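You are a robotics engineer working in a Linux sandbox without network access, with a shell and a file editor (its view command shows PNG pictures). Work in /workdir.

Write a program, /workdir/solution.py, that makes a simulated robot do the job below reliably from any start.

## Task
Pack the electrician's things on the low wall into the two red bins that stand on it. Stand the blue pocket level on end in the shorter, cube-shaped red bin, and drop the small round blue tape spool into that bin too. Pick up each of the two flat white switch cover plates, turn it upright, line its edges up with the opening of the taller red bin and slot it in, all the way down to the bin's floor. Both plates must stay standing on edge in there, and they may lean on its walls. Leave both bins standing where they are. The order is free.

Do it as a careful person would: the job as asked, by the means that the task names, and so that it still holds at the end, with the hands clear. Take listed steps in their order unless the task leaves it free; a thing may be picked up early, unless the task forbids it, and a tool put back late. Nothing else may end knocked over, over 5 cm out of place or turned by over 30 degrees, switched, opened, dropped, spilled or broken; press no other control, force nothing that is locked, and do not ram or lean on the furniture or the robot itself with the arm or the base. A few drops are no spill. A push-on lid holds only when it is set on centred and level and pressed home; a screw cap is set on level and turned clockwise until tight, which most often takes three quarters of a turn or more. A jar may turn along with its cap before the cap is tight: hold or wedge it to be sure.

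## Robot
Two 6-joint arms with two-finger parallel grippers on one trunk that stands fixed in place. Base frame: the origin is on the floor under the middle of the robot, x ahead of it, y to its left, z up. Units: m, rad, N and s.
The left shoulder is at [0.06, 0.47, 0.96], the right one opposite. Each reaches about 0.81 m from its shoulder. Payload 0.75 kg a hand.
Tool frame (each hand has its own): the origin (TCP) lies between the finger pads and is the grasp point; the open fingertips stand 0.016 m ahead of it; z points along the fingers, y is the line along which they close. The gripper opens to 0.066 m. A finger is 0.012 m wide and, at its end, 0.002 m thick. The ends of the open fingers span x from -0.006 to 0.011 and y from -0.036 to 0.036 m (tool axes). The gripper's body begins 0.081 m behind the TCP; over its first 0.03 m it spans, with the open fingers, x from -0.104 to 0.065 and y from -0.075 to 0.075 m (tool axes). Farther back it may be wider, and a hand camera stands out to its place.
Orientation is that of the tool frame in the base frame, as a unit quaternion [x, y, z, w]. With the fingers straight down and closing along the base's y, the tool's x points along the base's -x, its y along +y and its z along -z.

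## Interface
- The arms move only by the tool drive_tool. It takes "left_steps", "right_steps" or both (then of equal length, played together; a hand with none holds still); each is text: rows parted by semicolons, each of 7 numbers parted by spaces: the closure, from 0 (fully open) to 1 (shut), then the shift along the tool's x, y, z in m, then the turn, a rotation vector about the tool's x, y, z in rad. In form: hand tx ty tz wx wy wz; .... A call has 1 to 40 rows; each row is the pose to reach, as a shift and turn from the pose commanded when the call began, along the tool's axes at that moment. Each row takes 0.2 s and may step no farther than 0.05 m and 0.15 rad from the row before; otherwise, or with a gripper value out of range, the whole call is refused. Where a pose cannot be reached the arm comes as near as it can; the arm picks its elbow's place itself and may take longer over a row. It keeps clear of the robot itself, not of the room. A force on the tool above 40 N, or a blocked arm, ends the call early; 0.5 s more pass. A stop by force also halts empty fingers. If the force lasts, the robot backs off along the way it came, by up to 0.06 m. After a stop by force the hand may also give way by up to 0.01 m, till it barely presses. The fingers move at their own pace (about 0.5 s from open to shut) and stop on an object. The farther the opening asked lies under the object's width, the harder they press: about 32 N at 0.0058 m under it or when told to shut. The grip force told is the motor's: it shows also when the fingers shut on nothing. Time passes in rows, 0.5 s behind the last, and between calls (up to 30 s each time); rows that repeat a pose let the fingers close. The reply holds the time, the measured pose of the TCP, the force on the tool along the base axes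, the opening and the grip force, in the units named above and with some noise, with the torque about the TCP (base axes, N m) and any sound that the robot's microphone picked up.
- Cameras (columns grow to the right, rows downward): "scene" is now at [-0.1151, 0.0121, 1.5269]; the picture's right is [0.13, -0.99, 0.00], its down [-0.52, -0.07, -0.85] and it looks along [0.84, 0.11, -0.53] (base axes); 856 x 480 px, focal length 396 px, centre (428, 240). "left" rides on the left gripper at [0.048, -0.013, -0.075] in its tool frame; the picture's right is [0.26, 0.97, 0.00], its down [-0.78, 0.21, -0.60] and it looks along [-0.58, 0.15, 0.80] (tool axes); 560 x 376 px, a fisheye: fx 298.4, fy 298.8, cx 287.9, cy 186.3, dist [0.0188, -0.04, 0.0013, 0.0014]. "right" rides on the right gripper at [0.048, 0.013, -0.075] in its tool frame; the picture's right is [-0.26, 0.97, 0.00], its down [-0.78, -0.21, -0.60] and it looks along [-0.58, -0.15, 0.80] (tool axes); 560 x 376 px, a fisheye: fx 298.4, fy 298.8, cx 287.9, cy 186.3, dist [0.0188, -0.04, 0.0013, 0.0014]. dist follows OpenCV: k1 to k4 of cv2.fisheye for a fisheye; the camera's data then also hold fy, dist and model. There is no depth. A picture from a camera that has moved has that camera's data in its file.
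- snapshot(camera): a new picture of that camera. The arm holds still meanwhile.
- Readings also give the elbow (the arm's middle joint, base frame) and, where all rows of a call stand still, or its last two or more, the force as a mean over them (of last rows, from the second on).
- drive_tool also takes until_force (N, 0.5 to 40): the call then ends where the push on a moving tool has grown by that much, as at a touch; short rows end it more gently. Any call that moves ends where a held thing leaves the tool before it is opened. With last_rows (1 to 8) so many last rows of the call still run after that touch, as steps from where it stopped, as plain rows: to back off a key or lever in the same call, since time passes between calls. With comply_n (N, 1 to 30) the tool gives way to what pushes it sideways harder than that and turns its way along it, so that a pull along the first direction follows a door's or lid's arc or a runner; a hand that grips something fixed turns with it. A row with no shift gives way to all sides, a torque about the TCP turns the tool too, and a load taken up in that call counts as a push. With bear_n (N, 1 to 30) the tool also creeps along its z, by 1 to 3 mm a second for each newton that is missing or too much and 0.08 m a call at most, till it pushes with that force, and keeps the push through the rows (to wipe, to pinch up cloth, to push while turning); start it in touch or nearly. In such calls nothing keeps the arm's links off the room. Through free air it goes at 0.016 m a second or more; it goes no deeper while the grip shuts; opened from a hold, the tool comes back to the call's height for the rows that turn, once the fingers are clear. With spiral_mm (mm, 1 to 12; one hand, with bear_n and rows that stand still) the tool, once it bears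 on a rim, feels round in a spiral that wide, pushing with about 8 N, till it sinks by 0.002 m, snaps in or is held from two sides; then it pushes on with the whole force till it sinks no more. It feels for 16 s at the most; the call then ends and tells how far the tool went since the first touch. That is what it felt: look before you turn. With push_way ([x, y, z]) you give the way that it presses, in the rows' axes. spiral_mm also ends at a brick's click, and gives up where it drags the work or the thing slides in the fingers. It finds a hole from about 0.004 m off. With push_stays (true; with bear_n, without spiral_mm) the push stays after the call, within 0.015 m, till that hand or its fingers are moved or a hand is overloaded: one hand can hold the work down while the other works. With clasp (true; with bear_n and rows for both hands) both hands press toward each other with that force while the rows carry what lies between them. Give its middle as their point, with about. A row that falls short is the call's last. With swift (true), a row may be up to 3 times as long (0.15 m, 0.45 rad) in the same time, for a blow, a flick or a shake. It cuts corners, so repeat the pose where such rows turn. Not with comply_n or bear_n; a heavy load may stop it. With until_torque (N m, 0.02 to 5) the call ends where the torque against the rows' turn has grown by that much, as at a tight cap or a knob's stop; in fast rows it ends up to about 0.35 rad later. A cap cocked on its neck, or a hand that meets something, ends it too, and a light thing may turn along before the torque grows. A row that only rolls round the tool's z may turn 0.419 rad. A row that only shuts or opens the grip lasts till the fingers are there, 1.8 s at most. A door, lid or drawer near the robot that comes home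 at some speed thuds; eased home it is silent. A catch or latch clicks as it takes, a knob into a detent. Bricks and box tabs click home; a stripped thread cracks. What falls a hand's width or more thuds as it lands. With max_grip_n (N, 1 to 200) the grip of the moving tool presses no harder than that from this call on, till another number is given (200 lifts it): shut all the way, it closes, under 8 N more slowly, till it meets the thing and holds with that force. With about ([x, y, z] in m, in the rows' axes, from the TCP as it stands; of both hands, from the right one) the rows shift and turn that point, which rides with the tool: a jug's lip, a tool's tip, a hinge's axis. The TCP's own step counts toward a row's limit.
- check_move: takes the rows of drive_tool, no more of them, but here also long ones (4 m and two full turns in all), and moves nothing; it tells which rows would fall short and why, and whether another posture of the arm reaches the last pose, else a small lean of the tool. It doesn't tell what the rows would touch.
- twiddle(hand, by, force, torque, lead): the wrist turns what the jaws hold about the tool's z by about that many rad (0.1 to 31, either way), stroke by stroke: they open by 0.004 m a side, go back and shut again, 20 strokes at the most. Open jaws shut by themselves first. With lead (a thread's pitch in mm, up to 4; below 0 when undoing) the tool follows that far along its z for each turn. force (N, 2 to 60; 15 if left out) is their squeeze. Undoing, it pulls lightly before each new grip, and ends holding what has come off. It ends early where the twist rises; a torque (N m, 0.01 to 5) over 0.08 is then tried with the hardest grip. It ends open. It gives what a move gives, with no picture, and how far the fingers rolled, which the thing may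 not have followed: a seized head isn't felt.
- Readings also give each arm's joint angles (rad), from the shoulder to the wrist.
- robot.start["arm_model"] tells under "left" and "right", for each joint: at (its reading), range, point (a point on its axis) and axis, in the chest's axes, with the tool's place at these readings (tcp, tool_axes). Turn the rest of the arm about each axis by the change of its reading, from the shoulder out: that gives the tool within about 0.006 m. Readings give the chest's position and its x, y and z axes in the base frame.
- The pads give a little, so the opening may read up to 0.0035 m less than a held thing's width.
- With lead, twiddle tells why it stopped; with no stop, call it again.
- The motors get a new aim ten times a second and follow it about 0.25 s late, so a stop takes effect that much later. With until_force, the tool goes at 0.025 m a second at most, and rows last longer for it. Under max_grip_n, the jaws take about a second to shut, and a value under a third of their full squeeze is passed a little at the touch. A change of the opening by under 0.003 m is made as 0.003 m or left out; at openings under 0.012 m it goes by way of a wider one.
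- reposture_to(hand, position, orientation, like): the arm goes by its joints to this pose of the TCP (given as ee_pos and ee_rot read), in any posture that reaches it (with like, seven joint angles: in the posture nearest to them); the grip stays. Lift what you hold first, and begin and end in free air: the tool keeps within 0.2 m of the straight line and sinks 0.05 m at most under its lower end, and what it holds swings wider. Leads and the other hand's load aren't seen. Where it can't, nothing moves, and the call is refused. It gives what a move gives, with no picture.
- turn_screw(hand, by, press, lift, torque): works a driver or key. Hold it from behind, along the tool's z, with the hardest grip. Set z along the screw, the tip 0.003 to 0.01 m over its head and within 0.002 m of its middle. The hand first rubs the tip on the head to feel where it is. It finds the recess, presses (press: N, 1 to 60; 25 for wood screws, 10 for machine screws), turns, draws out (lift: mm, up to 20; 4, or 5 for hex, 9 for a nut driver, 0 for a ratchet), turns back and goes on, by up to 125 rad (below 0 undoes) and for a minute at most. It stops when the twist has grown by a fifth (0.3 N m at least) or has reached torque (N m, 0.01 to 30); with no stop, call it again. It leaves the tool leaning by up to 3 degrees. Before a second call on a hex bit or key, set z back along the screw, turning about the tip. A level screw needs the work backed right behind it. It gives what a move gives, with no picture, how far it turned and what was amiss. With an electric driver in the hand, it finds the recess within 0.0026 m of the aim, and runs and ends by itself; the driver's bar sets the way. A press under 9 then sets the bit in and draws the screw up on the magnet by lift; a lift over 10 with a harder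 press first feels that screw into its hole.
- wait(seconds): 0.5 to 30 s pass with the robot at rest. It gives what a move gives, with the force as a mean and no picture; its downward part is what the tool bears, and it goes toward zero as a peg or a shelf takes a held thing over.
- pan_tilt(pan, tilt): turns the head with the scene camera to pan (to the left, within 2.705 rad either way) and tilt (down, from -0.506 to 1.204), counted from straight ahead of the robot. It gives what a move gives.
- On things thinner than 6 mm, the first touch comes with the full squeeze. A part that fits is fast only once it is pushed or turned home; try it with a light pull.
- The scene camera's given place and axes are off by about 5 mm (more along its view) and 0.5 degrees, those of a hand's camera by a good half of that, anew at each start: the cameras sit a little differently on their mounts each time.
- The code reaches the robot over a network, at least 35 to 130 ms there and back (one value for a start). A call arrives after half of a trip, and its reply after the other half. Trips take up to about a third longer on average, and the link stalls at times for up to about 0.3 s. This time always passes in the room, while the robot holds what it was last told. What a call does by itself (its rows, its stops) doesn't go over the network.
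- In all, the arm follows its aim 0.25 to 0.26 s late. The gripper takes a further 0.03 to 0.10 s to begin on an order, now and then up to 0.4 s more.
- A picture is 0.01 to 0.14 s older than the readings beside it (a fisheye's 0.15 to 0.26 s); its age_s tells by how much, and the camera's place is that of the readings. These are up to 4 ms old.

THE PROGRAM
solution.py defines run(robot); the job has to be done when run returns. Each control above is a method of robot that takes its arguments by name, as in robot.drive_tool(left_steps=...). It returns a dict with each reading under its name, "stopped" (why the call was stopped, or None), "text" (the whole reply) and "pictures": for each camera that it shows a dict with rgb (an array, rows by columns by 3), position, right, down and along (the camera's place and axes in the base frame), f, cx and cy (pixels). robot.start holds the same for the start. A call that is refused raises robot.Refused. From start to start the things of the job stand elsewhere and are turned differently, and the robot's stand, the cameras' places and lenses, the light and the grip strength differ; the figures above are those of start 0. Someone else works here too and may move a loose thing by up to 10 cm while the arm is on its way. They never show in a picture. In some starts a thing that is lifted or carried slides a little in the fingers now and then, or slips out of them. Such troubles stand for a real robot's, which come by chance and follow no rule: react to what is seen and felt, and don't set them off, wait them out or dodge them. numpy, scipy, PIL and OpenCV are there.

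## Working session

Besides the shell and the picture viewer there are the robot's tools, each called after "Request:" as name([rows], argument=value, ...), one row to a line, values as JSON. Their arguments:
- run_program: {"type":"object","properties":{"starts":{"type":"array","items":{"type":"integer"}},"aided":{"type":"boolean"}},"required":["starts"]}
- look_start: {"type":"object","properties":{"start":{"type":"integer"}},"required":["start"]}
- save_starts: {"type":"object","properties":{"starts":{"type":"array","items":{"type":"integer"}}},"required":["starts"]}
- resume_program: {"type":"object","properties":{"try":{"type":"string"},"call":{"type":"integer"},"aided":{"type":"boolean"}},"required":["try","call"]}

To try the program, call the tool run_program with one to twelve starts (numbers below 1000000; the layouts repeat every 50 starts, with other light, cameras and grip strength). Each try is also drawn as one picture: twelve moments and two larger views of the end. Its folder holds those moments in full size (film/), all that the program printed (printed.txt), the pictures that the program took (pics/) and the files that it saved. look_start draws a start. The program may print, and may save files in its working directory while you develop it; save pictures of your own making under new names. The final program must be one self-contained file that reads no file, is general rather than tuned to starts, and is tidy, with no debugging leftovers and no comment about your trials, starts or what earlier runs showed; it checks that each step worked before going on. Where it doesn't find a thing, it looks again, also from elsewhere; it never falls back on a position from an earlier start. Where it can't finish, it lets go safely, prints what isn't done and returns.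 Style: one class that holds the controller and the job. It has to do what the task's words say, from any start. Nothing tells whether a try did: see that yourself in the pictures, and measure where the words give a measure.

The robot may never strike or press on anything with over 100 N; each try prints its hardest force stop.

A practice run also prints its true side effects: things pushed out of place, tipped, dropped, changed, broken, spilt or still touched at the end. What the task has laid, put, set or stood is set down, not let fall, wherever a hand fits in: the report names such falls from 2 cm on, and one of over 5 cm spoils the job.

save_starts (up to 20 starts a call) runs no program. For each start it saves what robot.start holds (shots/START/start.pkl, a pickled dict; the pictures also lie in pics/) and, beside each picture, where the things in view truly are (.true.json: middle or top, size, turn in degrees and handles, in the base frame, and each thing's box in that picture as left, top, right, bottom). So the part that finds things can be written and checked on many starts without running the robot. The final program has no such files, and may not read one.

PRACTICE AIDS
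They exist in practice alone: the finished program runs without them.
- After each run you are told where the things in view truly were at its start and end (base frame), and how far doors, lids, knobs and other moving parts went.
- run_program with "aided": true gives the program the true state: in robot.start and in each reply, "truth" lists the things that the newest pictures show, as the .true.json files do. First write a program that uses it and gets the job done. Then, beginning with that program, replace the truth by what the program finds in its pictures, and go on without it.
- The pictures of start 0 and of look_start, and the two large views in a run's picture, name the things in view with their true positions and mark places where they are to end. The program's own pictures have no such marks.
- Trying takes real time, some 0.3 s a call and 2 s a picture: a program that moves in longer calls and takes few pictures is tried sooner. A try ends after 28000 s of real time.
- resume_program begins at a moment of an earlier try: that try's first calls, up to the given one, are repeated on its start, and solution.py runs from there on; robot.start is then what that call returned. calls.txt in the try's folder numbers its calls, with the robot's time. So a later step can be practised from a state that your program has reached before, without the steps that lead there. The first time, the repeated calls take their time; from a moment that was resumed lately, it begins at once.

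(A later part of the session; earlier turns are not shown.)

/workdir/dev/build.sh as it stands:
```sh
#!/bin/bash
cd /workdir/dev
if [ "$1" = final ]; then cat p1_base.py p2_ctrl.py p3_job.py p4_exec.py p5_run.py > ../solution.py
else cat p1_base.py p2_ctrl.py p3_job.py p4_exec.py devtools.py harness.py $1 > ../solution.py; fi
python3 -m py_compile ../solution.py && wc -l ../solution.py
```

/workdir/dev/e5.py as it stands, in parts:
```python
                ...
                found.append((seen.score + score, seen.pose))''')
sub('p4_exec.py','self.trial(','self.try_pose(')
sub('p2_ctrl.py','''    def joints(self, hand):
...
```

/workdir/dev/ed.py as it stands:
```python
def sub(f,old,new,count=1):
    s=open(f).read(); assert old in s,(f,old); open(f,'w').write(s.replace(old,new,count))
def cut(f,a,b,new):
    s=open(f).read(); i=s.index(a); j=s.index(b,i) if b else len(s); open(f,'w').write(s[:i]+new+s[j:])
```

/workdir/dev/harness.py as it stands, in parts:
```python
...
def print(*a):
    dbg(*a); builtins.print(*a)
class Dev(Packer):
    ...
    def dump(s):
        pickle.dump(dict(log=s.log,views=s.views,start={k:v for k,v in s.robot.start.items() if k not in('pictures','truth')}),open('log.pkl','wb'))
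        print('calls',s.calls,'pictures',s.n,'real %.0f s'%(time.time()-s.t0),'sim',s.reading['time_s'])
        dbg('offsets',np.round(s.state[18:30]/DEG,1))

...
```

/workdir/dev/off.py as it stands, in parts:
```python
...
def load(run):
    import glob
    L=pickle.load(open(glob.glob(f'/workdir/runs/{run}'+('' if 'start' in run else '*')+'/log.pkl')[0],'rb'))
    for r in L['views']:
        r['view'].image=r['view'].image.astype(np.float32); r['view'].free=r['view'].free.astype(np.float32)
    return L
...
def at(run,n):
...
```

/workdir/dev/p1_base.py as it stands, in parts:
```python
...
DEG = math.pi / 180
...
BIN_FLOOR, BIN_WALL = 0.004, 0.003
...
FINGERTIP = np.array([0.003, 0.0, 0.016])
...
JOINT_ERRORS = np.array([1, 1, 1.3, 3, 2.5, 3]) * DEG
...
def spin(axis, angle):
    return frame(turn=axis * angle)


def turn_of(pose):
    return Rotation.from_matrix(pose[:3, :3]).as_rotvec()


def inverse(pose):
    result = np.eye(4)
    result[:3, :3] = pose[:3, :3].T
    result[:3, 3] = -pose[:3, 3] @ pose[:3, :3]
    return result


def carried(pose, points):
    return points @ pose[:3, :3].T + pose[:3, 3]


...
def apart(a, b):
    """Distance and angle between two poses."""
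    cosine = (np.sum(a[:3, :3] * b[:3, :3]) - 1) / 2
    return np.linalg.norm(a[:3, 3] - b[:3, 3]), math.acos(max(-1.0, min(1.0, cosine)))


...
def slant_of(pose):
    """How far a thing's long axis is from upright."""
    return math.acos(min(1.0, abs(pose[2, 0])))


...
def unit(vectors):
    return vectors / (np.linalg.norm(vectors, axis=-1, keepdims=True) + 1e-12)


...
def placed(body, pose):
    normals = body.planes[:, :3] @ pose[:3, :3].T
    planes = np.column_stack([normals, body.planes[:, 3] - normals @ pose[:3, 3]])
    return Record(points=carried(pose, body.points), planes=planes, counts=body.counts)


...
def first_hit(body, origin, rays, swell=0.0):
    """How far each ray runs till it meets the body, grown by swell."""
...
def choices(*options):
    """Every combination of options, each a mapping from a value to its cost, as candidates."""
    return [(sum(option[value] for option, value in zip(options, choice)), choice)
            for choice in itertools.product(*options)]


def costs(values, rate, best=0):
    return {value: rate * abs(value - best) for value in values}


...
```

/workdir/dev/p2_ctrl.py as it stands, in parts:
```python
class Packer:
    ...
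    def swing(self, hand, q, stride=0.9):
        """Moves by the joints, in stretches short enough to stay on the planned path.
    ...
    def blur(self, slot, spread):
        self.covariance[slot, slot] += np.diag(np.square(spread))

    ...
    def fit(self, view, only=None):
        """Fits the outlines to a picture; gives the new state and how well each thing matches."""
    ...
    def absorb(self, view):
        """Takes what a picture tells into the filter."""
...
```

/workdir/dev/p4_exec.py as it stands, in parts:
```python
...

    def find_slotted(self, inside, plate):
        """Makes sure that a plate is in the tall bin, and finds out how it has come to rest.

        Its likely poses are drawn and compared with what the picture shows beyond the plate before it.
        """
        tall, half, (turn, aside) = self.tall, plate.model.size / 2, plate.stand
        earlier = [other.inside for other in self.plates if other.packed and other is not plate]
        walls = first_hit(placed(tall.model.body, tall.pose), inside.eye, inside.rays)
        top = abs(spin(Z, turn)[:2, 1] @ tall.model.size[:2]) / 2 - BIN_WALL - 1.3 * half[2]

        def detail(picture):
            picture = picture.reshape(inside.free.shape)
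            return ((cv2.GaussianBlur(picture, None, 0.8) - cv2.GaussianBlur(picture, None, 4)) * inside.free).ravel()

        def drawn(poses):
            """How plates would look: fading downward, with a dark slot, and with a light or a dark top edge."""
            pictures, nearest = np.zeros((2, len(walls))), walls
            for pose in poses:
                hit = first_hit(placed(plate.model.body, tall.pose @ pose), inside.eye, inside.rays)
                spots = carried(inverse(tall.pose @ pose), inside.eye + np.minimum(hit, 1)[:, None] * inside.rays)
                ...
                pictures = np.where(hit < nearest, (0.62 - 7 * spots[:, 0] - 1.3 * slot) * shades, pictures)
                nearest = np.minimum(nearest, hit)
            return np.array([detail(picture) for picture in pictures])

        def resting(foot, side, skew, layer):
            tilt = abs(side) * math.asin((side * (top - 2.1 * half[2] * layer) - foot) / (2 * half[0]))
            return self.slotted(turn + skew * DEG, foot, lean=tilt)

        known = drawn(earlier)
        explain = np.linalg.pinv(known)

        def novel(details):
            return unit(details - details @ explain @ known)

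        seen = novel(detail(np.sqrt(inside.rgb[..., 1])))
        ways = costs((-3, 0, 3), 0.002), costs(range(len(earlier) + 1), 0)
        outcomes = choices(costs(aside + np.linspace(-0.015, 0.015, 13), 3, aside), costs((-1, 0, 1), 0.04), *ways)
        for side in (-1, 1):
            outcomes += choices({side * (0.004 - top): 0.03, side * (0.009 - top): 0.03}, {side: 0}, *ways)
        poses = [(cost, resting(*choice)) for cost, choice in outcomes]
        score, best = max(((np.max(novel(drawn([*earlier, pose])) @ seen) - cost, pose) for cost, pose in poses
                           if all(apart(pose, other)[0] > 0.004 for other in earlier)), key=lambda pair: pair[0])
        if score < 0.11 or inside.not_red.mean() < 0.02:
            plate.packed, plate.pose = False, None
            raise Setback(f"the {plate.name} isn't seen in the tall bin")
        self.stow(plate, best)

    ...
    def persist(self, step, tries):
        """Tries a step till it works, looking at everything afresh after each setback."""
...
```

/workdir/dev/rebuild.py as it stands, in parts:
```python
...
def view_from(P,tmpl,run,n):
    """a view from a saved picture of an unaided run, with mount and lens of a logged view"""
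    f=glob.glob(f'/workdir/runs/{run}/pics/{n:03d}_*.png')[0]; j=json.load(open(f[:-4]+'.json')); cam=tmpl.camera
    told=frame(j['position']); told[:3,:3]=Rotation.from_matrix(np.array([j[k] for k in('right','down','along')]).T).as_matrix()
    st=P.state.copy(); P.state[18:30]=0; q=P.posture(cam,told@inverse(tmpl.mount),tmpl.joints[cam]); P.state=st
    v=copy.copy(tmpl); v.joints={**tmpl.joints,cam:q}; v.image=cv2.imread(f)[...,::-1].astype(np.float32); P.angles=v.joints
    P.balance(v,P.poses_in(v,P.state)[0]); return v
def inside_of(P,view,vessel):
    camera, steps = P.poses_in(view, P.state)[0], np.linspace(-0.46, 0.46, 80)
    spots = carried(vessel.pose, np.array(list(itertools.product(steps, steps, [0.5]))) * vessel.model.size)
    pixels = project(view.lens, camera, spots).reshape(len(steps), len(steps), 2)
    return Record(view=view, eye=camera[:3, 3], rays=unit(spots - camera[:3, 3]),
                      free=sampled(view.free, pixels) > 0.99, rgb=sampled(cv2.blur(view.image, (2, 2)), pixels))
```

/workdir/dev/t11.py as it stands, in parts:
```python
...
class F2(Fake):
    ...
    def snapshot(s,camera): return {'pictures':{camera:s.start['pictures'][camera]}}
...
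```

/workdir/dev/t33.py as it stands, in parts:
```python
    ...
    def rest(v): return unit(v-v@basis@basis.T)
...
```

View /tmp/a.png

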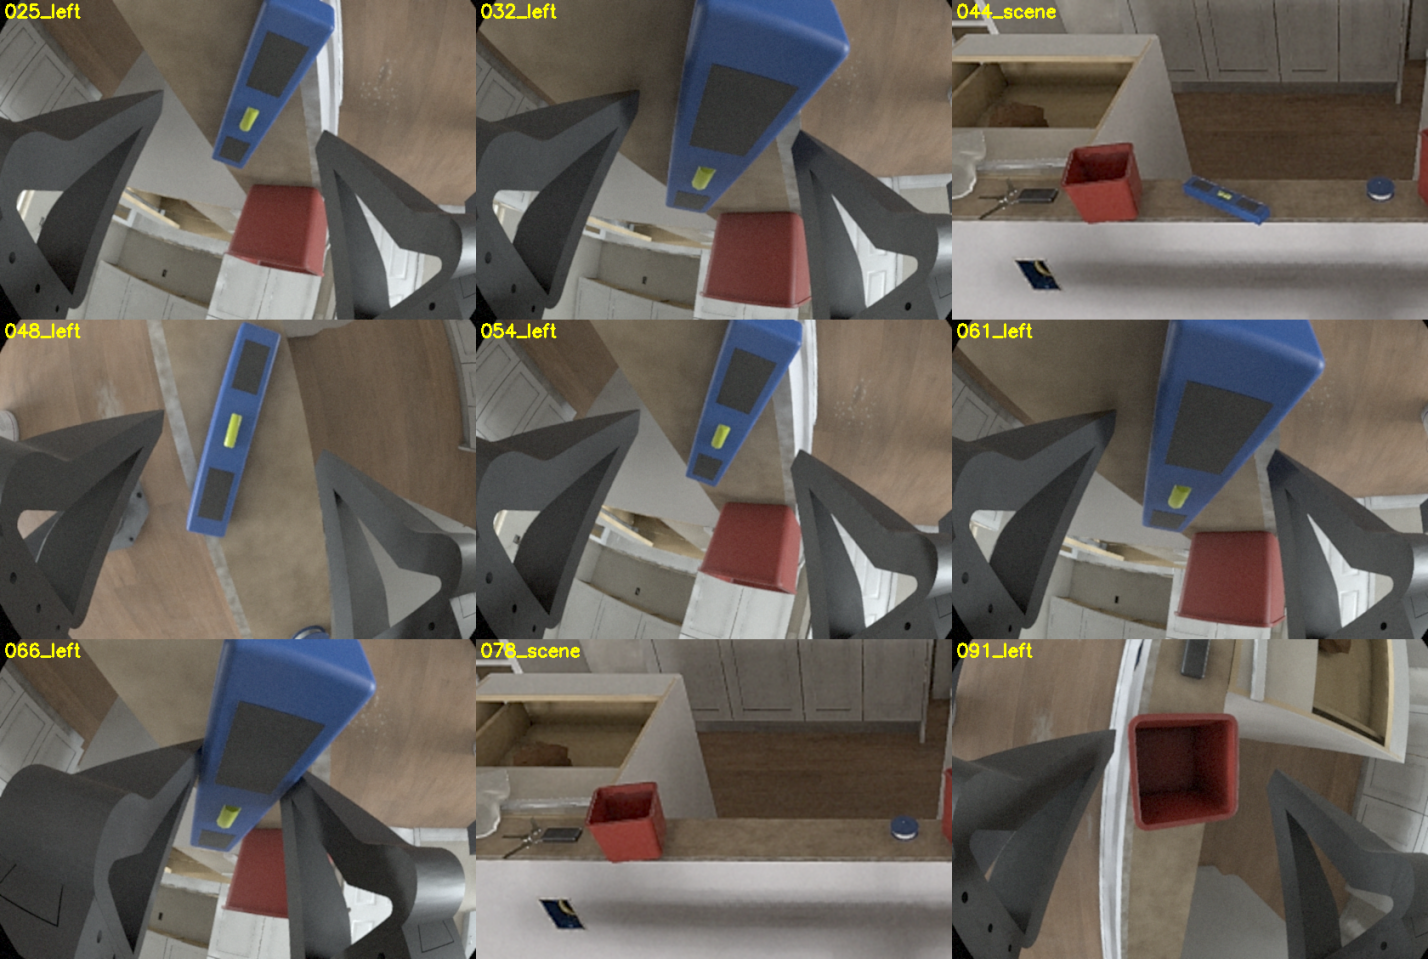

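```bash
cd /workdir/dev; cat > x8.py <<'E'
def experiment(P):
    P.persist(P.prepare,3); P.persist(partial(P.pack,P.level),3)
E
./build.sh x8.py
```

```text
2202 ../solution.py
```

Request:
run_program(starts=[551], aided=true)

```text
start 551: the program ran to its end; ended at 78 s after 66 calls; force stops 0; side effects: none; picture: runs/068_start551/film.png
truly, at the start (base frame, m): pocket level middle [0.556, 0.208, 0.883], turned -121.0 degrees; thread tape spool middle [0.59, -0.067, 0.878], turned 108.0 degrees; switch cover plate middle [0.557, -0.317, 0.875], turned -178.0 degrees; switch cover plate middle [0.56, -0.447, 0.875], turned -90.0 degrees; tall parts bin middle [0.573, -0.187, 0.939], turned 114.0 degrees
truly, at the end (base frame, m): pocket level middle [0.585, 0.386, 0.961], turned -24.0 degrees; parts bin top [0.554, 0.406, 0.876], turned 11.0 degrees; thread tape spool middle [0.59, -0.067, 0.878], turned 108.0 degrees; switch cover plate middle [0.557, -0.317, 0.875], turned -178.0 degrees; tall parts bin top [0.573, -0.187, 0.876], turned 114.0 degrees; switch cover plate middle [0.56, -0.447, 0.875], turned -90.0 degrees; parts bin middle [0.554, 0.406, 0.919], turned 11.0 degrees; key bunch middle [0.57, 0.557, 0.879], turned -90.0 degrees; shed door key middle [0.531, 0.619, 0.873], turned to -0.0 degrees (shut -22.0, open 22.0); front door key middle [0.609, 0.619, 0.873], turned to 0.0 degrees (shut -22.0, open 22.0); side door key middle [0.57, 0.639, 0.873], turned to 0.0 degrees (shut -22.0, open 22.0); scribe strip middle [0.665, 0.61, 0.876], turned -86.0 degrees; bottle cap middle [0.575, -0.691, 1.162], turned -90.0 degrees; steel water bottle middle [0.575, -0.691, 0.997], turned -90.0 degrees; sealed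 wire nut pack middle [0.564, -0.576, 0.906], turned -100.0 degrees
truly, parts that move: shed door key turns from -22 (shut) to 22 (open) degrees: -0 at the start, -0 to -0 on the way, -0 at the end; side door key turns from -22 (shut) to 22 (open) degrees: 0 at the start, 0 to 0 on the way, 0 at the end; front door key turns from -22 (shut) to 22 (open) degrees: 0 at the start, 0 to 0 on the way, 0 at the end
calls 66 pictures 14 real 79 s sim 77.9
```

```bash
cd /workdir; cat > solution.py <<'E'
def run(robot):
    s=robot.start
    print({k:s[k] for k in s if k.startswith('left_') or k in('stopped','time_s')})
    for c in ('scene','left'):
        r=robot.snapshot(camera=c)
    t=r.get('truth'); t=t if isinstance(t,list) else t.get('things')
    print([k for k in t if 'level' in k['name']])
E
```

```text
(no output)
```

Request:
resume_program(try="067_start551", call=58, aided=true)

```text
start 551: the program ran to its end; ended at 69 s after 2 calls; force stops 0; side effects: torpedo is still touched; picture: runs/069_start551/film.png
truly, at the start (base frame, m): pocket level middle [0.556, 0.208, 0.883], turned -121.0 degrees; thread tape spool middle [0.59, -0.067, 0.878], turned 108.0 degrees; switch cover plate middle [0.557, -0.317, 0.875], turned -178.0 degrees; switch cover plate middle [0.56, -0.447, 0.875], turned -90.0 degrees; tall parts bin middle [0.573, -0.187, 0.939], turned 114.0 degrees
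truly, at the end (base frame, m): pocket level middle [0.569, 0.226, 1.003], turned -99.0 degrees; thread tape spool middle [0.59, -0.067, 0.878], turned 108.0 degrees; switch cover plate middle [0.557, -0.317, 0.875], turned -178.0 degrees; switch cover plate middle [0.56, -0.447, 0.875], turned -90.0 degrees; parts bin middle [0.554, 0.406, 0.919], turned 11.0 degrees; bottle cap middle [0.575, -0.691, 1.162], turned -90.0 degrees; steel water bottle middle [0.575, -0.691, 0.997], turned -90.0 degrees; tall parts bin middle [0.573, -0.187, 0.939], turned 114.0 degrees; sealed wire nut pack middle [0.564, -0.576, 0.906], turned -100.0 degrees; scribe strip middle [0.665, 0.61, 0.876], turned -86.0 degrees
{'stopped': None, 'time_s': 68.7, 'left_ee_pos': [0.5597, 0.2001, 1.0126], 'left_ee_rot': [-0.668, 0.704, -0.012, 0.243], 'left_contact_force': [1.7, -0.8, -7.4], 'left_wrist_torque': [-0.31, -0.18, -0.17], 'left_finger_gap': 0.0313, 'left_gripper_force': 32.0, 'left_joint angles': [0.658, 0.731, 0.0, 0.689, -0.482, 1.607, 2.131], 'left_elbow': [0.2528, 0.32, 1.144]}
[{'name': 'pocket level', 'centre': [0.569, 0.226, 1.003], 'size': [0.17, 0.032, 0.022], 'yaw': -99.0, 'tilt': 23, 'foot_top_z': [0.977, 1.029]}]
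```

Request:
resume_program(try="067_start551", call=59, aided=true)

```text
start 551: the program ran to its end; ended at 71 s after 2 calls; force stops 0; side effects: torpedo was dropped, not set down; picture: runs/070_start551/film.png
truly, at the start (base frame, m): pocket level middle [0.556, 0.208, 0.883], turned -121.0 degrees; thread tape spool middle [0.59, -0.067, 0.878], turned 108.0 degrees; switch cover plate middle [0.557, -0.317, 0.875], turned -178.0 degrees; switch cover plate middle [0.56, -0.447, 0.875], turned -90.0 degrees; tall parts bin middle [0.573, -0.187, 0.939], turned 114.0 degrees
truly, at the end (base frame, m): pocket level middle [0.16, 0.122, 0.055], turned -80.0 degrees; thread tape spool middle [0.59, -0.067, 0.878], turned 108.0 degrees; switch cover plate middle [0.557, -0.317, 0.875], turned -178.0 degrees; switch cover plate middle [0.56, -0.447, 0.875], turned -90.0 degrees; parts bin middle [0.554, 0.406, 0.919], turned 11.0 degrees; bottle cap middle [0.575, -0.691, 1.162], turned -90.0 degrees; steel water bottle middle [0.575, -0.691, 0.997], turned -90.0 degrees; sealed wire nut pack middle [0.564, -0.576, 0.906], turned -100.0 degrees; tall parts bin middle [0.573, -0.187, 0.939], turned 114.0 degrees
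{'stopped': 'stopped (left hand): the held thing left the tool; the commanded pose is now the measured one', 'time_s': 71.3, 'left_ee_pos': [0.5484, 0.2059, 1.0519], 'left_ee_rot': [-0.433, 0.856, 0.014, 0.282], 'left_contact_force': [6.6, -6.3, 5.3], 'left_wrist_torque': [0.26, 0.23, 0.16], 'left_finger_gap': 0.0, 'left_gripper_force': 22.7, 'left_joint angles': [0.679, 0.553, 0.0, 0.899, -0.531, 1.473, 1.607], 'left_elbow': [0.2218, 0.339, 1.184]}
[]
```

```bash
cd /workdir/dev; ./build.sh final; cat > t99.py <<'E'
exec(open('off.py').read())
import glob,os
out=[]
for d in sorted(glob.glob('/workdir/runs/0[2-6]*_start*')):
    name=os.path.basename(d)
    if not os.path.exists(d+'/log.pkl') or int(name[:3])<21: continue
    L=pickle.load(open(d+'/log.pkl','rb')); V=L['views']
    seqs=[];cur=[]
    for i,r in enumerate(V):
        if r['things']['level'][1]=='left': cur.append(i)
        elif cur: seqs.append(cur); cur=[]
    if cur: seqs.append(cur)
    outs=[e['n'] for e in L['log'] if 'left the tool' in (e['reply'].get('stopped') or '') and e['held']['left']]
    for s in seqs:
        a=V[s[min(1,len(s)-1)]]['things']['level'][0]; b=V[s[-1]]['things']['level'][0]; z=V[s[0]]['things']['level'][0]
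        tip=carried(inverse(a),FINGERTIP)
        out.append(dict(name=name,n=len(s),force=V[s[0]]['reading']['left_gripper_force'],tip=tip,first=turn_of(a@inverse(z))[1]/DEG,swing=turn_of(b@inverse(a))[1]/DEG,slide=(carried(inverse(b),FINGERTIP)-tip),outs=outs,tilt=math.asin(abs(a[2,0]))/DEG))
pickle.dump(out,open('/tmp/swing.pkl','wb'))
E
python3 t99.py; cat > /tmp/q.py <<'E'
import pickle,numpy as np
np.set_printoptions(precision=1,suppress=True,linewidth=200)
o=[x for x in pickle.load(open('/tmp/swing.pkl','rb'))]
print(len(o)); 
f=np.array([x['force'] for x in o]); sw=np.array([x['swing'] for x in o]); lever=np.array([x['tip'][0] for x in o])*1e3; dep=np.array([x['tip'][2] for x in o])*1e3
print('force',np.percentile(f,[0,10,50,90,100]),'lever',np.percentile(lever,[0,10,50,90,100]),'depth',np.percentile(dep,[0,10,50,90,100]),'swing',np.percentile(abs(sw),[10,50,75,90,95,100]))
for nm,v,edges in(('force',f,[0,25,30,33,36,99]),('lever',-lever,[0,15,20,25,30,40,99]),('depth',dep,[-20,-5,-3,-1,1,20])):
    for a,b in zip(edges,edges[1:]):
        k=(v>=a)&(v<b)
        if k.sum(): print(nm,a,b,k.sum(),'swing',np.percentile(abs(sw[k]),[50,75,90,100]))
for x in o:
    if abs(x['swing'])>6 or x['outs']: print(x['name'],x['n'],x['force'],x['tip']*1e3,'%.0f %.0f tilt %.0f'%(x['first'],x['swing'],x['tilt']),x['slide']*1e3,x['outs'])
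E
python3 /tmp/q.py
```

```text
2082 ../solution.py
185
force [16.1 22.1 31.8 33.2 33.9] lever [-62.2 -44.1 -35.  -24.9 -23. ] depth [-6.2 -3.9 -2.   0.   2.2] swing [0.1 0.6 1.2 2.9 4.5 7.8]
force 0 25 38 swing [0.7 1.6 3.1 5.4]
force 25 30 31 swing [0.3 0.9 1.6 5.2]
force 30 33 71 swing [0.6 1.7 3.7 7.8]
force 33 36 45 swing [0.6 0.9 2.2 4.7]
lever 20 25 25 swing [0.6 1.9 3.  5.3]
lever 25 30 58 swing [0.4 0.6 2.4 5.4]
lever 30 40 80 swing [0.8 1.2 3.9 7.8]
lever 40 99 22 swing [0.7 1.6 2.1 3. ]
depth -20 -5 4 swing [0.2 0.9 1.9 2.6]
depth -5 -3 47 swing [0.5 0.8 1.7 5.4]
depth -3 -1 83 swing [0.5 1.7 3.  7.2]
depth -1 1 47 swing [0.8 1.3 3.2 7.8]
depth 1 20 4 swing [0.6 1.1 1.1 1.1]
021_start7 5 27.5 [-36.   -0.4  -0.6] 2 1 tilt 17 [-4.  -0.9  1.8] [28]
021_start9 6 31.3 [-36.6  -0.1  -0.3] -1 8 tilt 14 [ 2.3 -0.4  3.1] []
023_start22 1 33.0 [-24.7  -0.   -3.7] 0 0 tilt 29 [0. 0. 0.] [31]
023_start22 7 32.6 [-24.5  -0.3  -3.1] 0 1 tilt 30 [-4.5  1.1  2.1] [31]
023_start23 1 30.8 [-57.3  -0.   -1. ] 0 0 tilt 0 [0. 0. 0.] [32]
023_start23 5 33.6 [-35.8  -0.1  -3.2] -0 -0 tilt 15 [1.4 0.4 1.3] [32]
023_start27 1 33.4 [-25.5   0.   -2.7] 0 0 tilt 30 [0. 0. 0.] [31]
023_start27 5 32.8 [-26.5   0.3  -1.9] -0 2 tilt 29 [-2.1  0.5  2.6] [31]
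025_start22 1 32.7 [-36.    0.   -5.3] 0 0 tilt 30 [0. 0. 0.] [29, 55]
025_start22 5 33.9 [-24.8  -0.1  -2.5] 0 3 tilt 30 [-0.5  0.9  2.3] [29, 55]
025_start29 5 32.7 [-24.7  -0.3  -2.3] 0 2 tilt 30 [-0.1 -0.1 -0.6] [83]
026_start29 5 33.1 [-26.5  -0.1  -1.3] 0 -0 tilt 30 [-2.3 -0.3 -0.9] [30]
027_start109 1 32.7 [-35.2   0.   -1.7] 0 0 tilt 15 [0. 0. 0.] [34]
027_start110 7 29.8 [-36.3  -0.4  -1. ] -1 5 tilt 14 [-7.7  0.1 -0.4] [66]
027_start111 5 31.9 [-27.7   0.4  -2.1] 1 0 tilt 31 [ 1.  -0.4 -0.3] [82]
028_start116 5 33.2 [-27.5  -0.4  -1.2] -1 1 tilt 29 [-2.6  1.6  0.8] [82]
033_start27 1 33.2 [-24.9   0.   -2.9] 0 0 tilt 30 [0. 0. 0.] [32]
033_start27 7 33.3 [-37.    1.1   0.2] -1 5 tilt 14 [ 1.1 -0.3  0.2] [32]
035_start156 5 24.3 [-35.9   0.5  -1.6] 0 1 tilt 15 [1.6 0.5 2.1] [28]
035_start160 1 22.2 [-26.3   0.   -1.5] 0 0 tilt 15 [0. 0. 0.] [33]
035_start160 7 21.8 [-35.8   0.1  -1.5] -1 1 tilt 14 [-9.  -0.1 -0.4] [33]
036_start170 5 32.9 [-35.7  -0.2  -1. ] 0 2 tilt 15 [ 0.3 -0.6  1.8] [28]
037_start167 5 32.6 [-26.8   0.2  -2.6] -0 0 tilt 29 [1.3 0.5 0.5] [94]
037_start175 5 31.6 [-59.9   0.5   0. ] 4 0 tilt 3 [ 1.5 -0.3  0.8] [29]
037_start178 5 33.3 [-26.4   0.6  -2.2] -0 0 tilt 30 [0.5 0.8 1.3] [29]
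037_start179 6 27.2 [-25.3   0.4  -2.2] -0 -0 tilt 30 [0.9 0.2 0.7] [107]
040_start101 5 33.1 [-27.3   0.2  -2.4] 0 2 tilt 30 [0.7 0.8 1.8] [101, 139]
040_start37 5 30.7 [-37.2   0.8  -3.3] -0 1 tilt 15 [-4.9  0.4  0.5] [84]
040_start51 5 25.0 [-28.   -0.1  -1.7] -0 0 tilt 29 [0.1 0.5 0.4] [97]
041_start101 1 32.7 [-26.2   0.   -2. ] 0 0 tilt 30 [0. 0. 0.] [31]
041_start101 7 32.7 [-25.7  -0.   -3.8] -0 5 tilt 29 [-1.4  1.1  2.9] [31]
044_start120 7 32.8 [-36.   -0.5  -1.4] 2 7 tilt 17 [ 1.2 -0.3  3.1] []
047_start148 5 24.7 [-35.    0.4   0.1] 2 1 tilt 18 [ 0.5  0.2 -0.1] [30]
063_start507 1 17.4 [-61.1   0.    0.7] 0 0 tilt 15 [0. 0. 0.] [32]
063_start507 7 20.6 [-24.    0.1   0.1] 1 5 tilt 30 [1.6 0.1 2.6] [32]
```

```bash
cd /workdir/runs/067_start589; ls pics/*.png | sed 's/.*\///; s/.png//; s/_right/r/; s/_scene/s/; s/_left/l/' | sed -n '20,150p' | tr '\n' ' '; ls film | tr '\n' ' '
```

```text
088l 094l 105l 110l 122l 130r 133r 137r 140r 143r 148r 152r 156r 159r 164r 169r 172r 176r 180r 185r 188r 191r 196r 199r 202r 206r 210r 219r 221s 224s 227s 231s 238r 246r 248s 251r 253s 256r 258s 262r 266r 278r 283r 290s 294r 297r 300r 305r 308r 311r 314r 319r 322r 325r 328r 332r 340r 342s 345s 348s 352s 361r 368r 371s 375r 379r 392r 398s 401s 404s 407s 411l 415l 418l 424r 427r 434r 440s 443s 446s 449s 453l 457l 460l 466r 469r 477r 480r 487s 490s 493s 496s 500l 504l 507l 513r 516r 524r 527r 534s 537s 540s 543s 547l 551l 554l 560r 563r 570r 574r 581s 584s 587s 590s 594l 598l 601l 607r 610r 617r 621r 628s 631s 634s 637s 641l 645l 648l 654r 657r 664r 00_0s.png 01_86s.png 02_265s.png 03_398s.png 04_481s.png 05_566s.png 06_635s.png 07_682s.png 08_730s.png 09_778s.png 10_833s.png 11_865s.png 
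```

View /workdir/runs/067_start589/film.png

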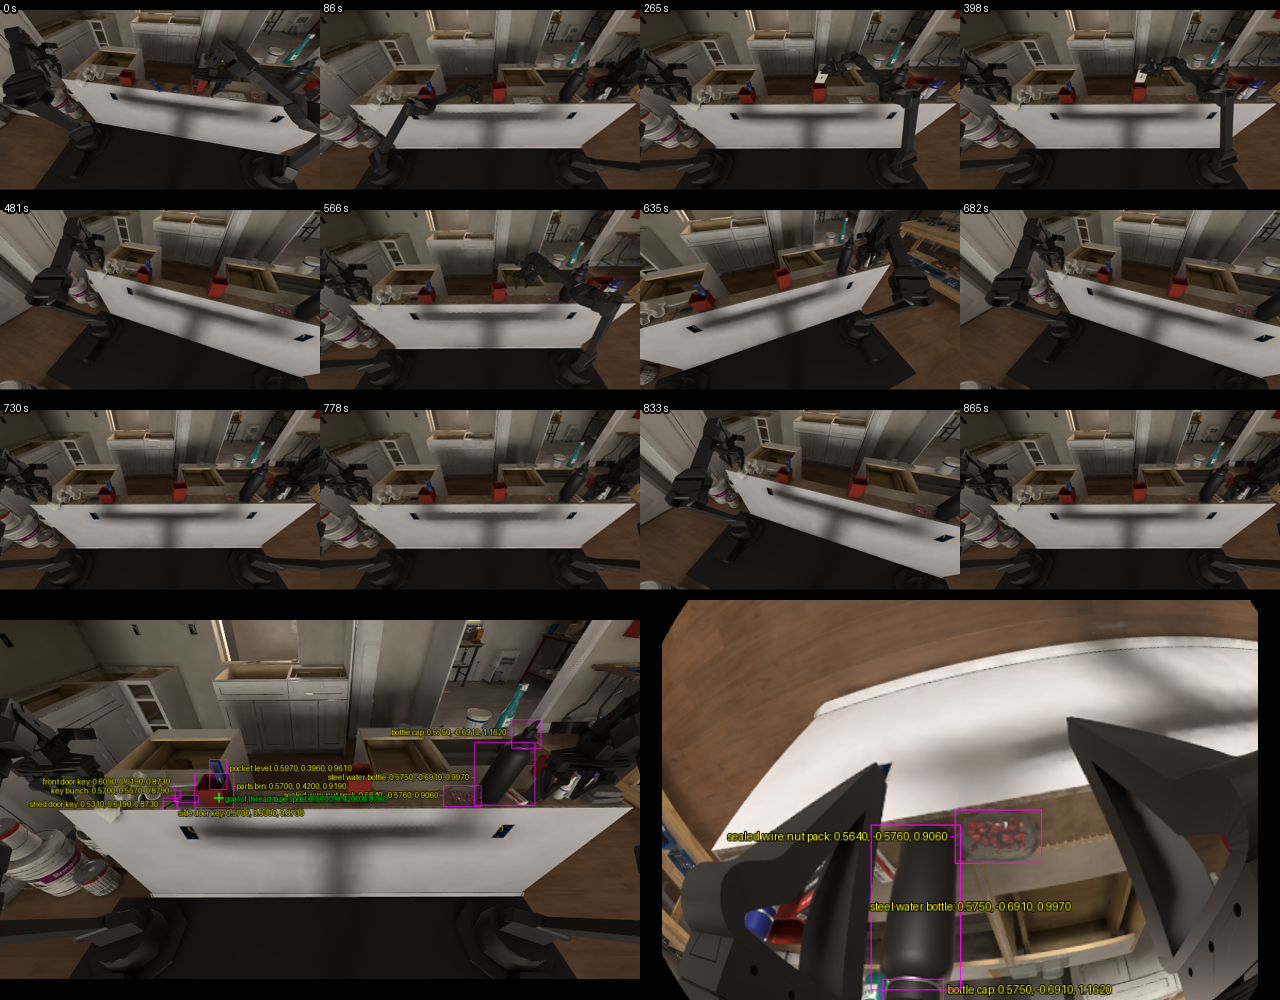

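```bash
cd /workdir/runs/067_start589/pics; python3 - <<'E'
import cv2,numpy as np
t=[]
for n in ('122_left','278_right','392_right','424_right','427_right','434_right'):
    im=cv2.imread(n+'.png')
    im=(255*(im/255.)**0.7).astype(np.uint8); cv2.putText(im,n,(5,20),0,.7,(0,255,255),2); t.append(im)
cv2.imwrite('/tmp/a.png',np.vstack([np.hstack(t[i:i+3]) for i in (0,3)]))
E
```

```text
(no output)
```

View /tmp/a.png

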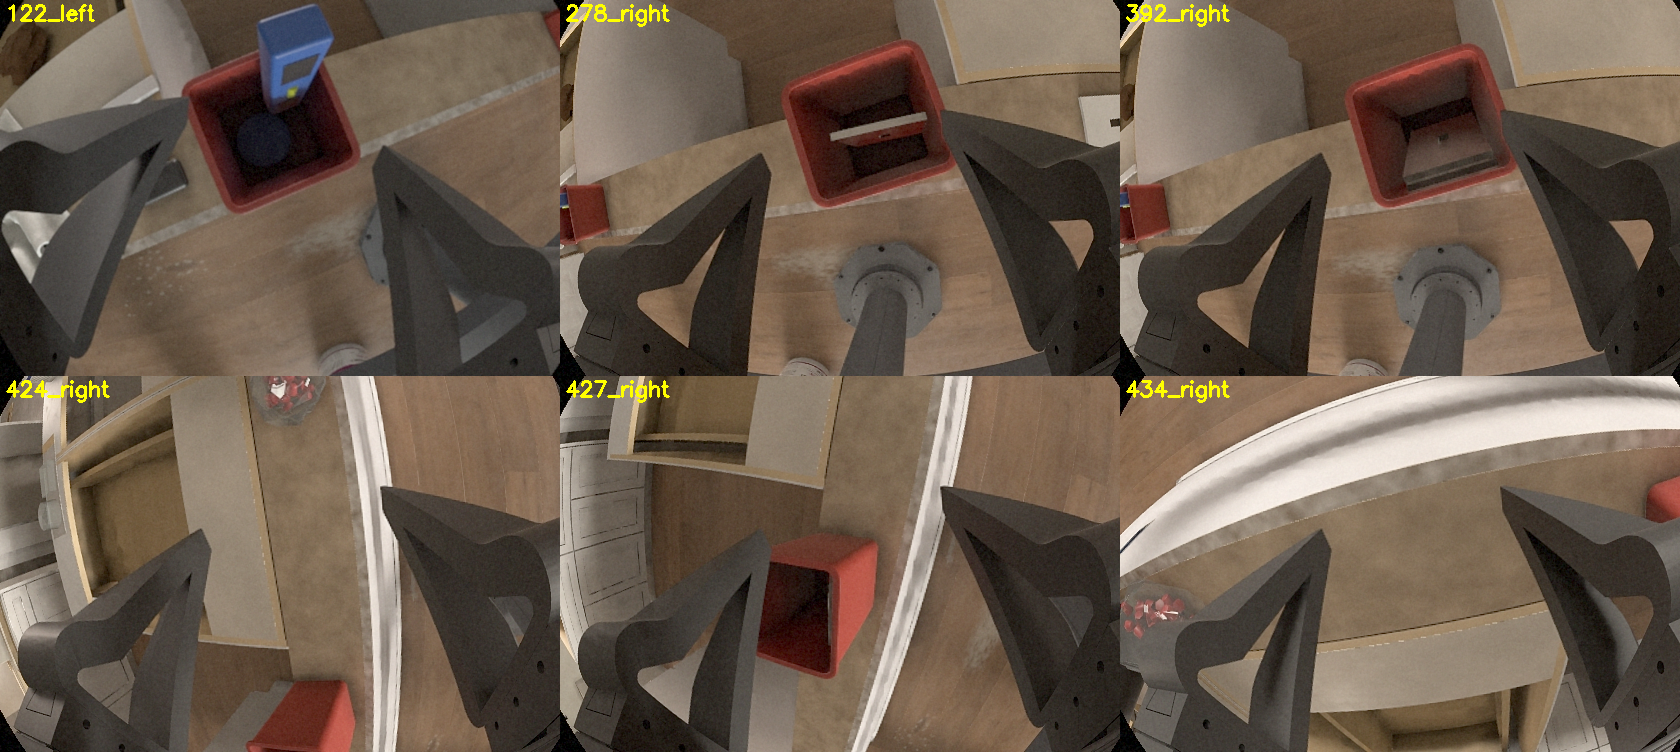

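```bash
cd /workdir/dev; cat rebuild.py; grep -l find_slotted t*.py; ls -la /tmp/*.pkl; cat $(grep -l find_slotted t*.py | tail -1)
```

```text
from off import *
import glob,os
def view_from(P,tmpl,run,n):
    """a view from a saved picture of an unaided run, with mount and lens of a logged view"""
    f=glob.glob(f'/workdir/runs/{run}/pics/{n:03d}_*.png')[0]; j=json.load(open(f[:-4]+'.json')); cam=tmpl.camera
    told=frame(j['position']); told[:3,:3]=Rotation.from_matrix(np.array([j[k] for k in('right','down','along')]).T).as_matrix()
    st=P.state.copy(); P.state[18:30]=0; q=P.posture(cam,told@inverse(tmpl.mount),tmpl.joints[cam]); P.state=st
    v=copy.copy(tmpl); v.joints={**tmpl.joints,cam:q}; v.image=cv2.imread(f)[...,::-1].astype(np.float32); P.angles=v.joints
    P.balance(v,P.poses_in(v,P.state)[0]); return v
def inside_of(P,view,vessel):
    camera, steps = P.poses_in(view, P.state)[0], np.linspace(-0.46, 0.46, 80)
    spots = carried(vessel.pose, np.array(list(itertools.product(steps, steps, [0.5]))) * vessel.model.size)
    pixels = project(view.lens, camera, spots).reshape(len(steps), len(steps), 2)
    return Record(view=view, eye=camera[:3, 3], rays=unit(spots - camera[:3, 3]),
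                      free=sampled(view.free, pixels) > 0.99, rgb=sampled(cv2.blur(view.image, (2, 2)), pixels))
t29.py
t73.py
-rw-r--r-- 1 agent agent 125194313 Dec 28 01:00 /tmp/fingers.pkl
-rw-r--r-- 1 agent agent 757765628 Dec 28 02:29 /tmp/held.pkl
-rw-r--r-- 1 agent agent   4206707 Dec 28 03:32 /tmp/hoist.pkl
-rw-r--r-- 1 agent agent 418104546 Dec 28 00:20 /tmp/levels.pkl
-rw-r--r-- 1 agent agent       869 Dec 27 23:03 /tmp/picks.pkl
-rw-r--r-- 1 agent agent     91693 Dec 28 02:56 /tmp/plates_held.pkl
-rw-r--r-- 1 agent agent   1670074 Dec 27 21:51 /tmp/rows.pkl
-rw-r--r-- 1 agent agent   8614622 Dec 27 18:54 /tmp/slotted.pkl
-rw-r--r-- 1 agent agent     38030 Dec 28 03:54 /tmp/swing.pkl
-rw-r--r-- 1 agent agent   8934932 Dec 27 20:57 /tmp/w1.pkl
-rw-r--r-- 1 agent agent  14936636 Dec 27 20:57 /tmp/w2.pkl
from rebuild import *
import re,time
np.set_printoptions(precision=0,suppress=True,linewidth=200)
errs=[]
for run in sorted(sum([glob.glob(f'../runs/{a}*') for a in sys.argv[1:]],[])):
    ns=[int(n) for n in re.findall(r'TRUTH v(\d+) \[\(\'switch',open(run+'/debug.txt').read())]; run=run.split('/')[-1]; L=load(run)
    for n in ns:
        P,v=at(L,n); ps=[p for p in P.plates if p.packed]
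        if len(ps)<2: continue
        prev=[r for r in L['views'] if r['n']==n-1][0]; p=[p for p in ps if prev['things'][p.name][1]]
        if not p: continue
        p=p[0]; P.absorb(v); s=inside_of(P,v,P.tall); t0=time.time()
        try: P.find_slotted(s,p)
        except Setback as e: print(run,n,e); continue
        tl=truthlist(v)
        tr=[carried(inverse(P.tall.pose),np.array(k['centre'])-np.array(b['centre'])+P.tall.pose[:3,3]) for k in tl if 'plate' in k['name'] and k['centre'][2]>.9 for b in tl if b['name']=='tall parts bin' and 'centre' in b]
        ax=spin(Z,p.stand[0])[:3,1]; est=sorted(q.inside[:3,3]@ax*1e3 for q in ps); tru=sorted(t@ax*1e3 for t in tr)
        e=max(min(abs(a-b) for a in est) for b in tru) if tru else -1; errs.append(e)
        if e>4.5 or max(slant_of(q.inside) for q in ps)>10*DEG: print(run,n,'%.1fs'%(time.time()-t0),'est',np.array(est),'lean',np.array([slant_of(q.inside)/DEG for q in ps]),'true',np.array(tru),np.array([t[2]*1e3 for t in tr]),'err %.0f'%e)
print(len(errs),np.mean(errs),np.sum(np.array(errs)>4.5))
P,t=at('039_start30',65); v=view_from(P,t,'038_start30',333); P.doubt(P.tall,.002,DEG); P.absorb(v)
P.plates[0].stand=(0,-.012); P.find_slotted(inside_of(P,v,P.tall),P.plates[0]); print([slant_of(q.inside)/DEG for q in P.plates])
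```

```bash
cd /workdir/dev; python3 - <<'E'
exec(open('ed.py').read())
cut('p4_exec.py','''    def find_slotted(self, inside, plate):''','''        def detail(picture):''','''    def find_slotted(self, inside, plate):
        """Makes sure that a plate is in the tall bin, and finds out how it has come to rest.

        Its likely poses are drawn and compared with what the picture shows beyond the plate
        before it, which stands as it did or has been tipped against a wall.
        """
        tall, half, (turn, aside) = self.tall, plate.model.size / 2, plate.stand
        stood = [other.inside for other in self.plates if other.packed and other is not plate]
        walls = first_hit(placed(tall.model.body, tall.pose), inside.eye, inside.rays)
        top = abs(spin(Z, turn)[:2, 1] @ tall.model.size[:2]) / 2 - BIN_WALL - 1.3 * half[2]

''')
cut('p4_exec.py','''        known = drawn(earlier)
''','''        if score < 0.11 or''','''        def likeliest(earlier):
            known = drawn(earlier)
            explain = np.linalg.pinv(known)

            def novel(details):
                return unit(details - details @ explain @ known)

            seen = novel(detail(np.sqrt(inside.rgb[..., 1])))
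            return max(((np.max(novel(drawn([*earlier, pose])) @ seen) - cost, pose) for cost, pose in poses
                        if all(apart(pose, other)[0] > 0.004 for other in earlier)), key=lambda pair: pair[0])

        ways = costs((-3, 0, 3), 0.002), costs(range(len(stood) + 1), 0)
        outcomes = choices(costs(aside + np.linspace(-0.015, 0.015, 13), 3, aside), costs((-1, 0, 1), 0.04), *ways)
        for side in (-1, 1):
            outcomes += choices({side * (0.004 - top): 0.03, side * (0.009 - top): 0.03}, {side: 0}, *ways)
        poses = [(cost, resting(*choice)) for cost, choice in outcomes]
        score, best = likeliest(stood)
        if stood and score < 0.11:
            foot = carried(spin(Z, -turn) @ stood[0], X * half[0])[1]
            score, best = min((likeliest([resting(foot, side, 0, 0)]) for side in (-1, 1)), key=lambda pair: pair[0])
''')
E
cat > t100.py <<'E'
from rebuild import *
def foreign(P,tmpl,run,n):
    f=glob.glob(f'/workdir/runs/{run}/pics/{n:03d}_*.png')[0]; j=json.load(open(f[:-4]+'.json'))
    t=copy.copy(tmpl); t.lens=Record(focal=np.array([j['f'],j.get('fy',j['f'])]),centre=np.array([j['cx'],j['cy']])-.5,dist=j.get('dist'))
    return view_from(P,t,run,n)
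def full_inside(P,v):
    s=inside_of(P,v,P.tall); red,green,blue=cv2.split(cv2.blur(s.rgb,(3,3)))
    s.not_red=(s.free&((green>.55*(red+5))|(blue>red))).ravel(); return s
def setup(n):
    L=load('066_start539'); P,t=at(L,L['views'][-1]['n']); P.state[24:30]=0; P.blur(P.JOINTS['right'],JOINT_ERRORS*1.5); P.blur(P.MOUNT['right'],[.002]*3+[.01]*3)
    for k in (P.level,P.spool,*P.plates): k.pose=None
    v=foreign(P,t,'067_start589',n); 
    for _ in range(3): P.absorb(v); P.blur(P.JOINTS['right'],JOINT_ERRORS*.5)
    return P,v
if __name__=='__main__':
    import inspect
    P,v=setup(278); print({k:(round(q.match,2),q.shown) for k,q in P.fit(v).report.items()})
    a,b=P.plates; stands=(a.stand,b.stand); print(stands)
    a.packed=b.packed=False
    first,second=sorted(P.plates,key=lambda p:abs(p.stand[1]))
    P.find_slotted(full_inside(P,v),first); I=first.inside; print(I[:3,3]*1e3,slant_of(I)/DEG)
    for sg in (1,-1):
        P,v=setup(392); first,second=sorted(P.plates,key=lambda p:abs(p.stand[1])); first.inside=I; first.packed=True; second.stand=(second.stand[0],sg*second.stand[1])
        s=full_inside(P,v); print('not red',s.not_red.mean())
        def tr(fr,ev,arg):
            if fr.f_code.co_name=='likeliest':
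                def r(fr,ev,arg):
                    if ev=='return': print('   earlier',[(e[:3,3]*1e3,round(slant_of(e)/DEG)) for e in fr.f_locals['earlier']],'score %.3f'%arg[0],arg[1][:3,3]*1e3,round(slant_of(arg[1])/DEG))
                return r
        sys.settrace(tr)
        try: P.find_slotted(s,second); print('ok')
        except Setback as e: print(e)
        sys.settrace(None)
E
python3 t100.py
```

```text
{'wall': (0.0, 0), 'tall bin': (np.float64(0.97), 133), 'cube bin': (np.float64(0.85), 25)}
((-0.06981317007977318, np.float64(0.015999999999999962)), (-0.06981317007977318, 0.003))
[ 0.37  2.98 -6.5 ] 0.0
not red 0.25921875
   earlier [(array([ 0.37,  2.98, -6.5 ]), 0)] score 0.169 [  0.03   1.61 -17.27] 36
ok
not red 0.25921875
   earlier [(array([ 0.37,  2.98, -6.5 ]), 0)] score 0.207 [  0.17   9.48 -12.51] 27
ok
```

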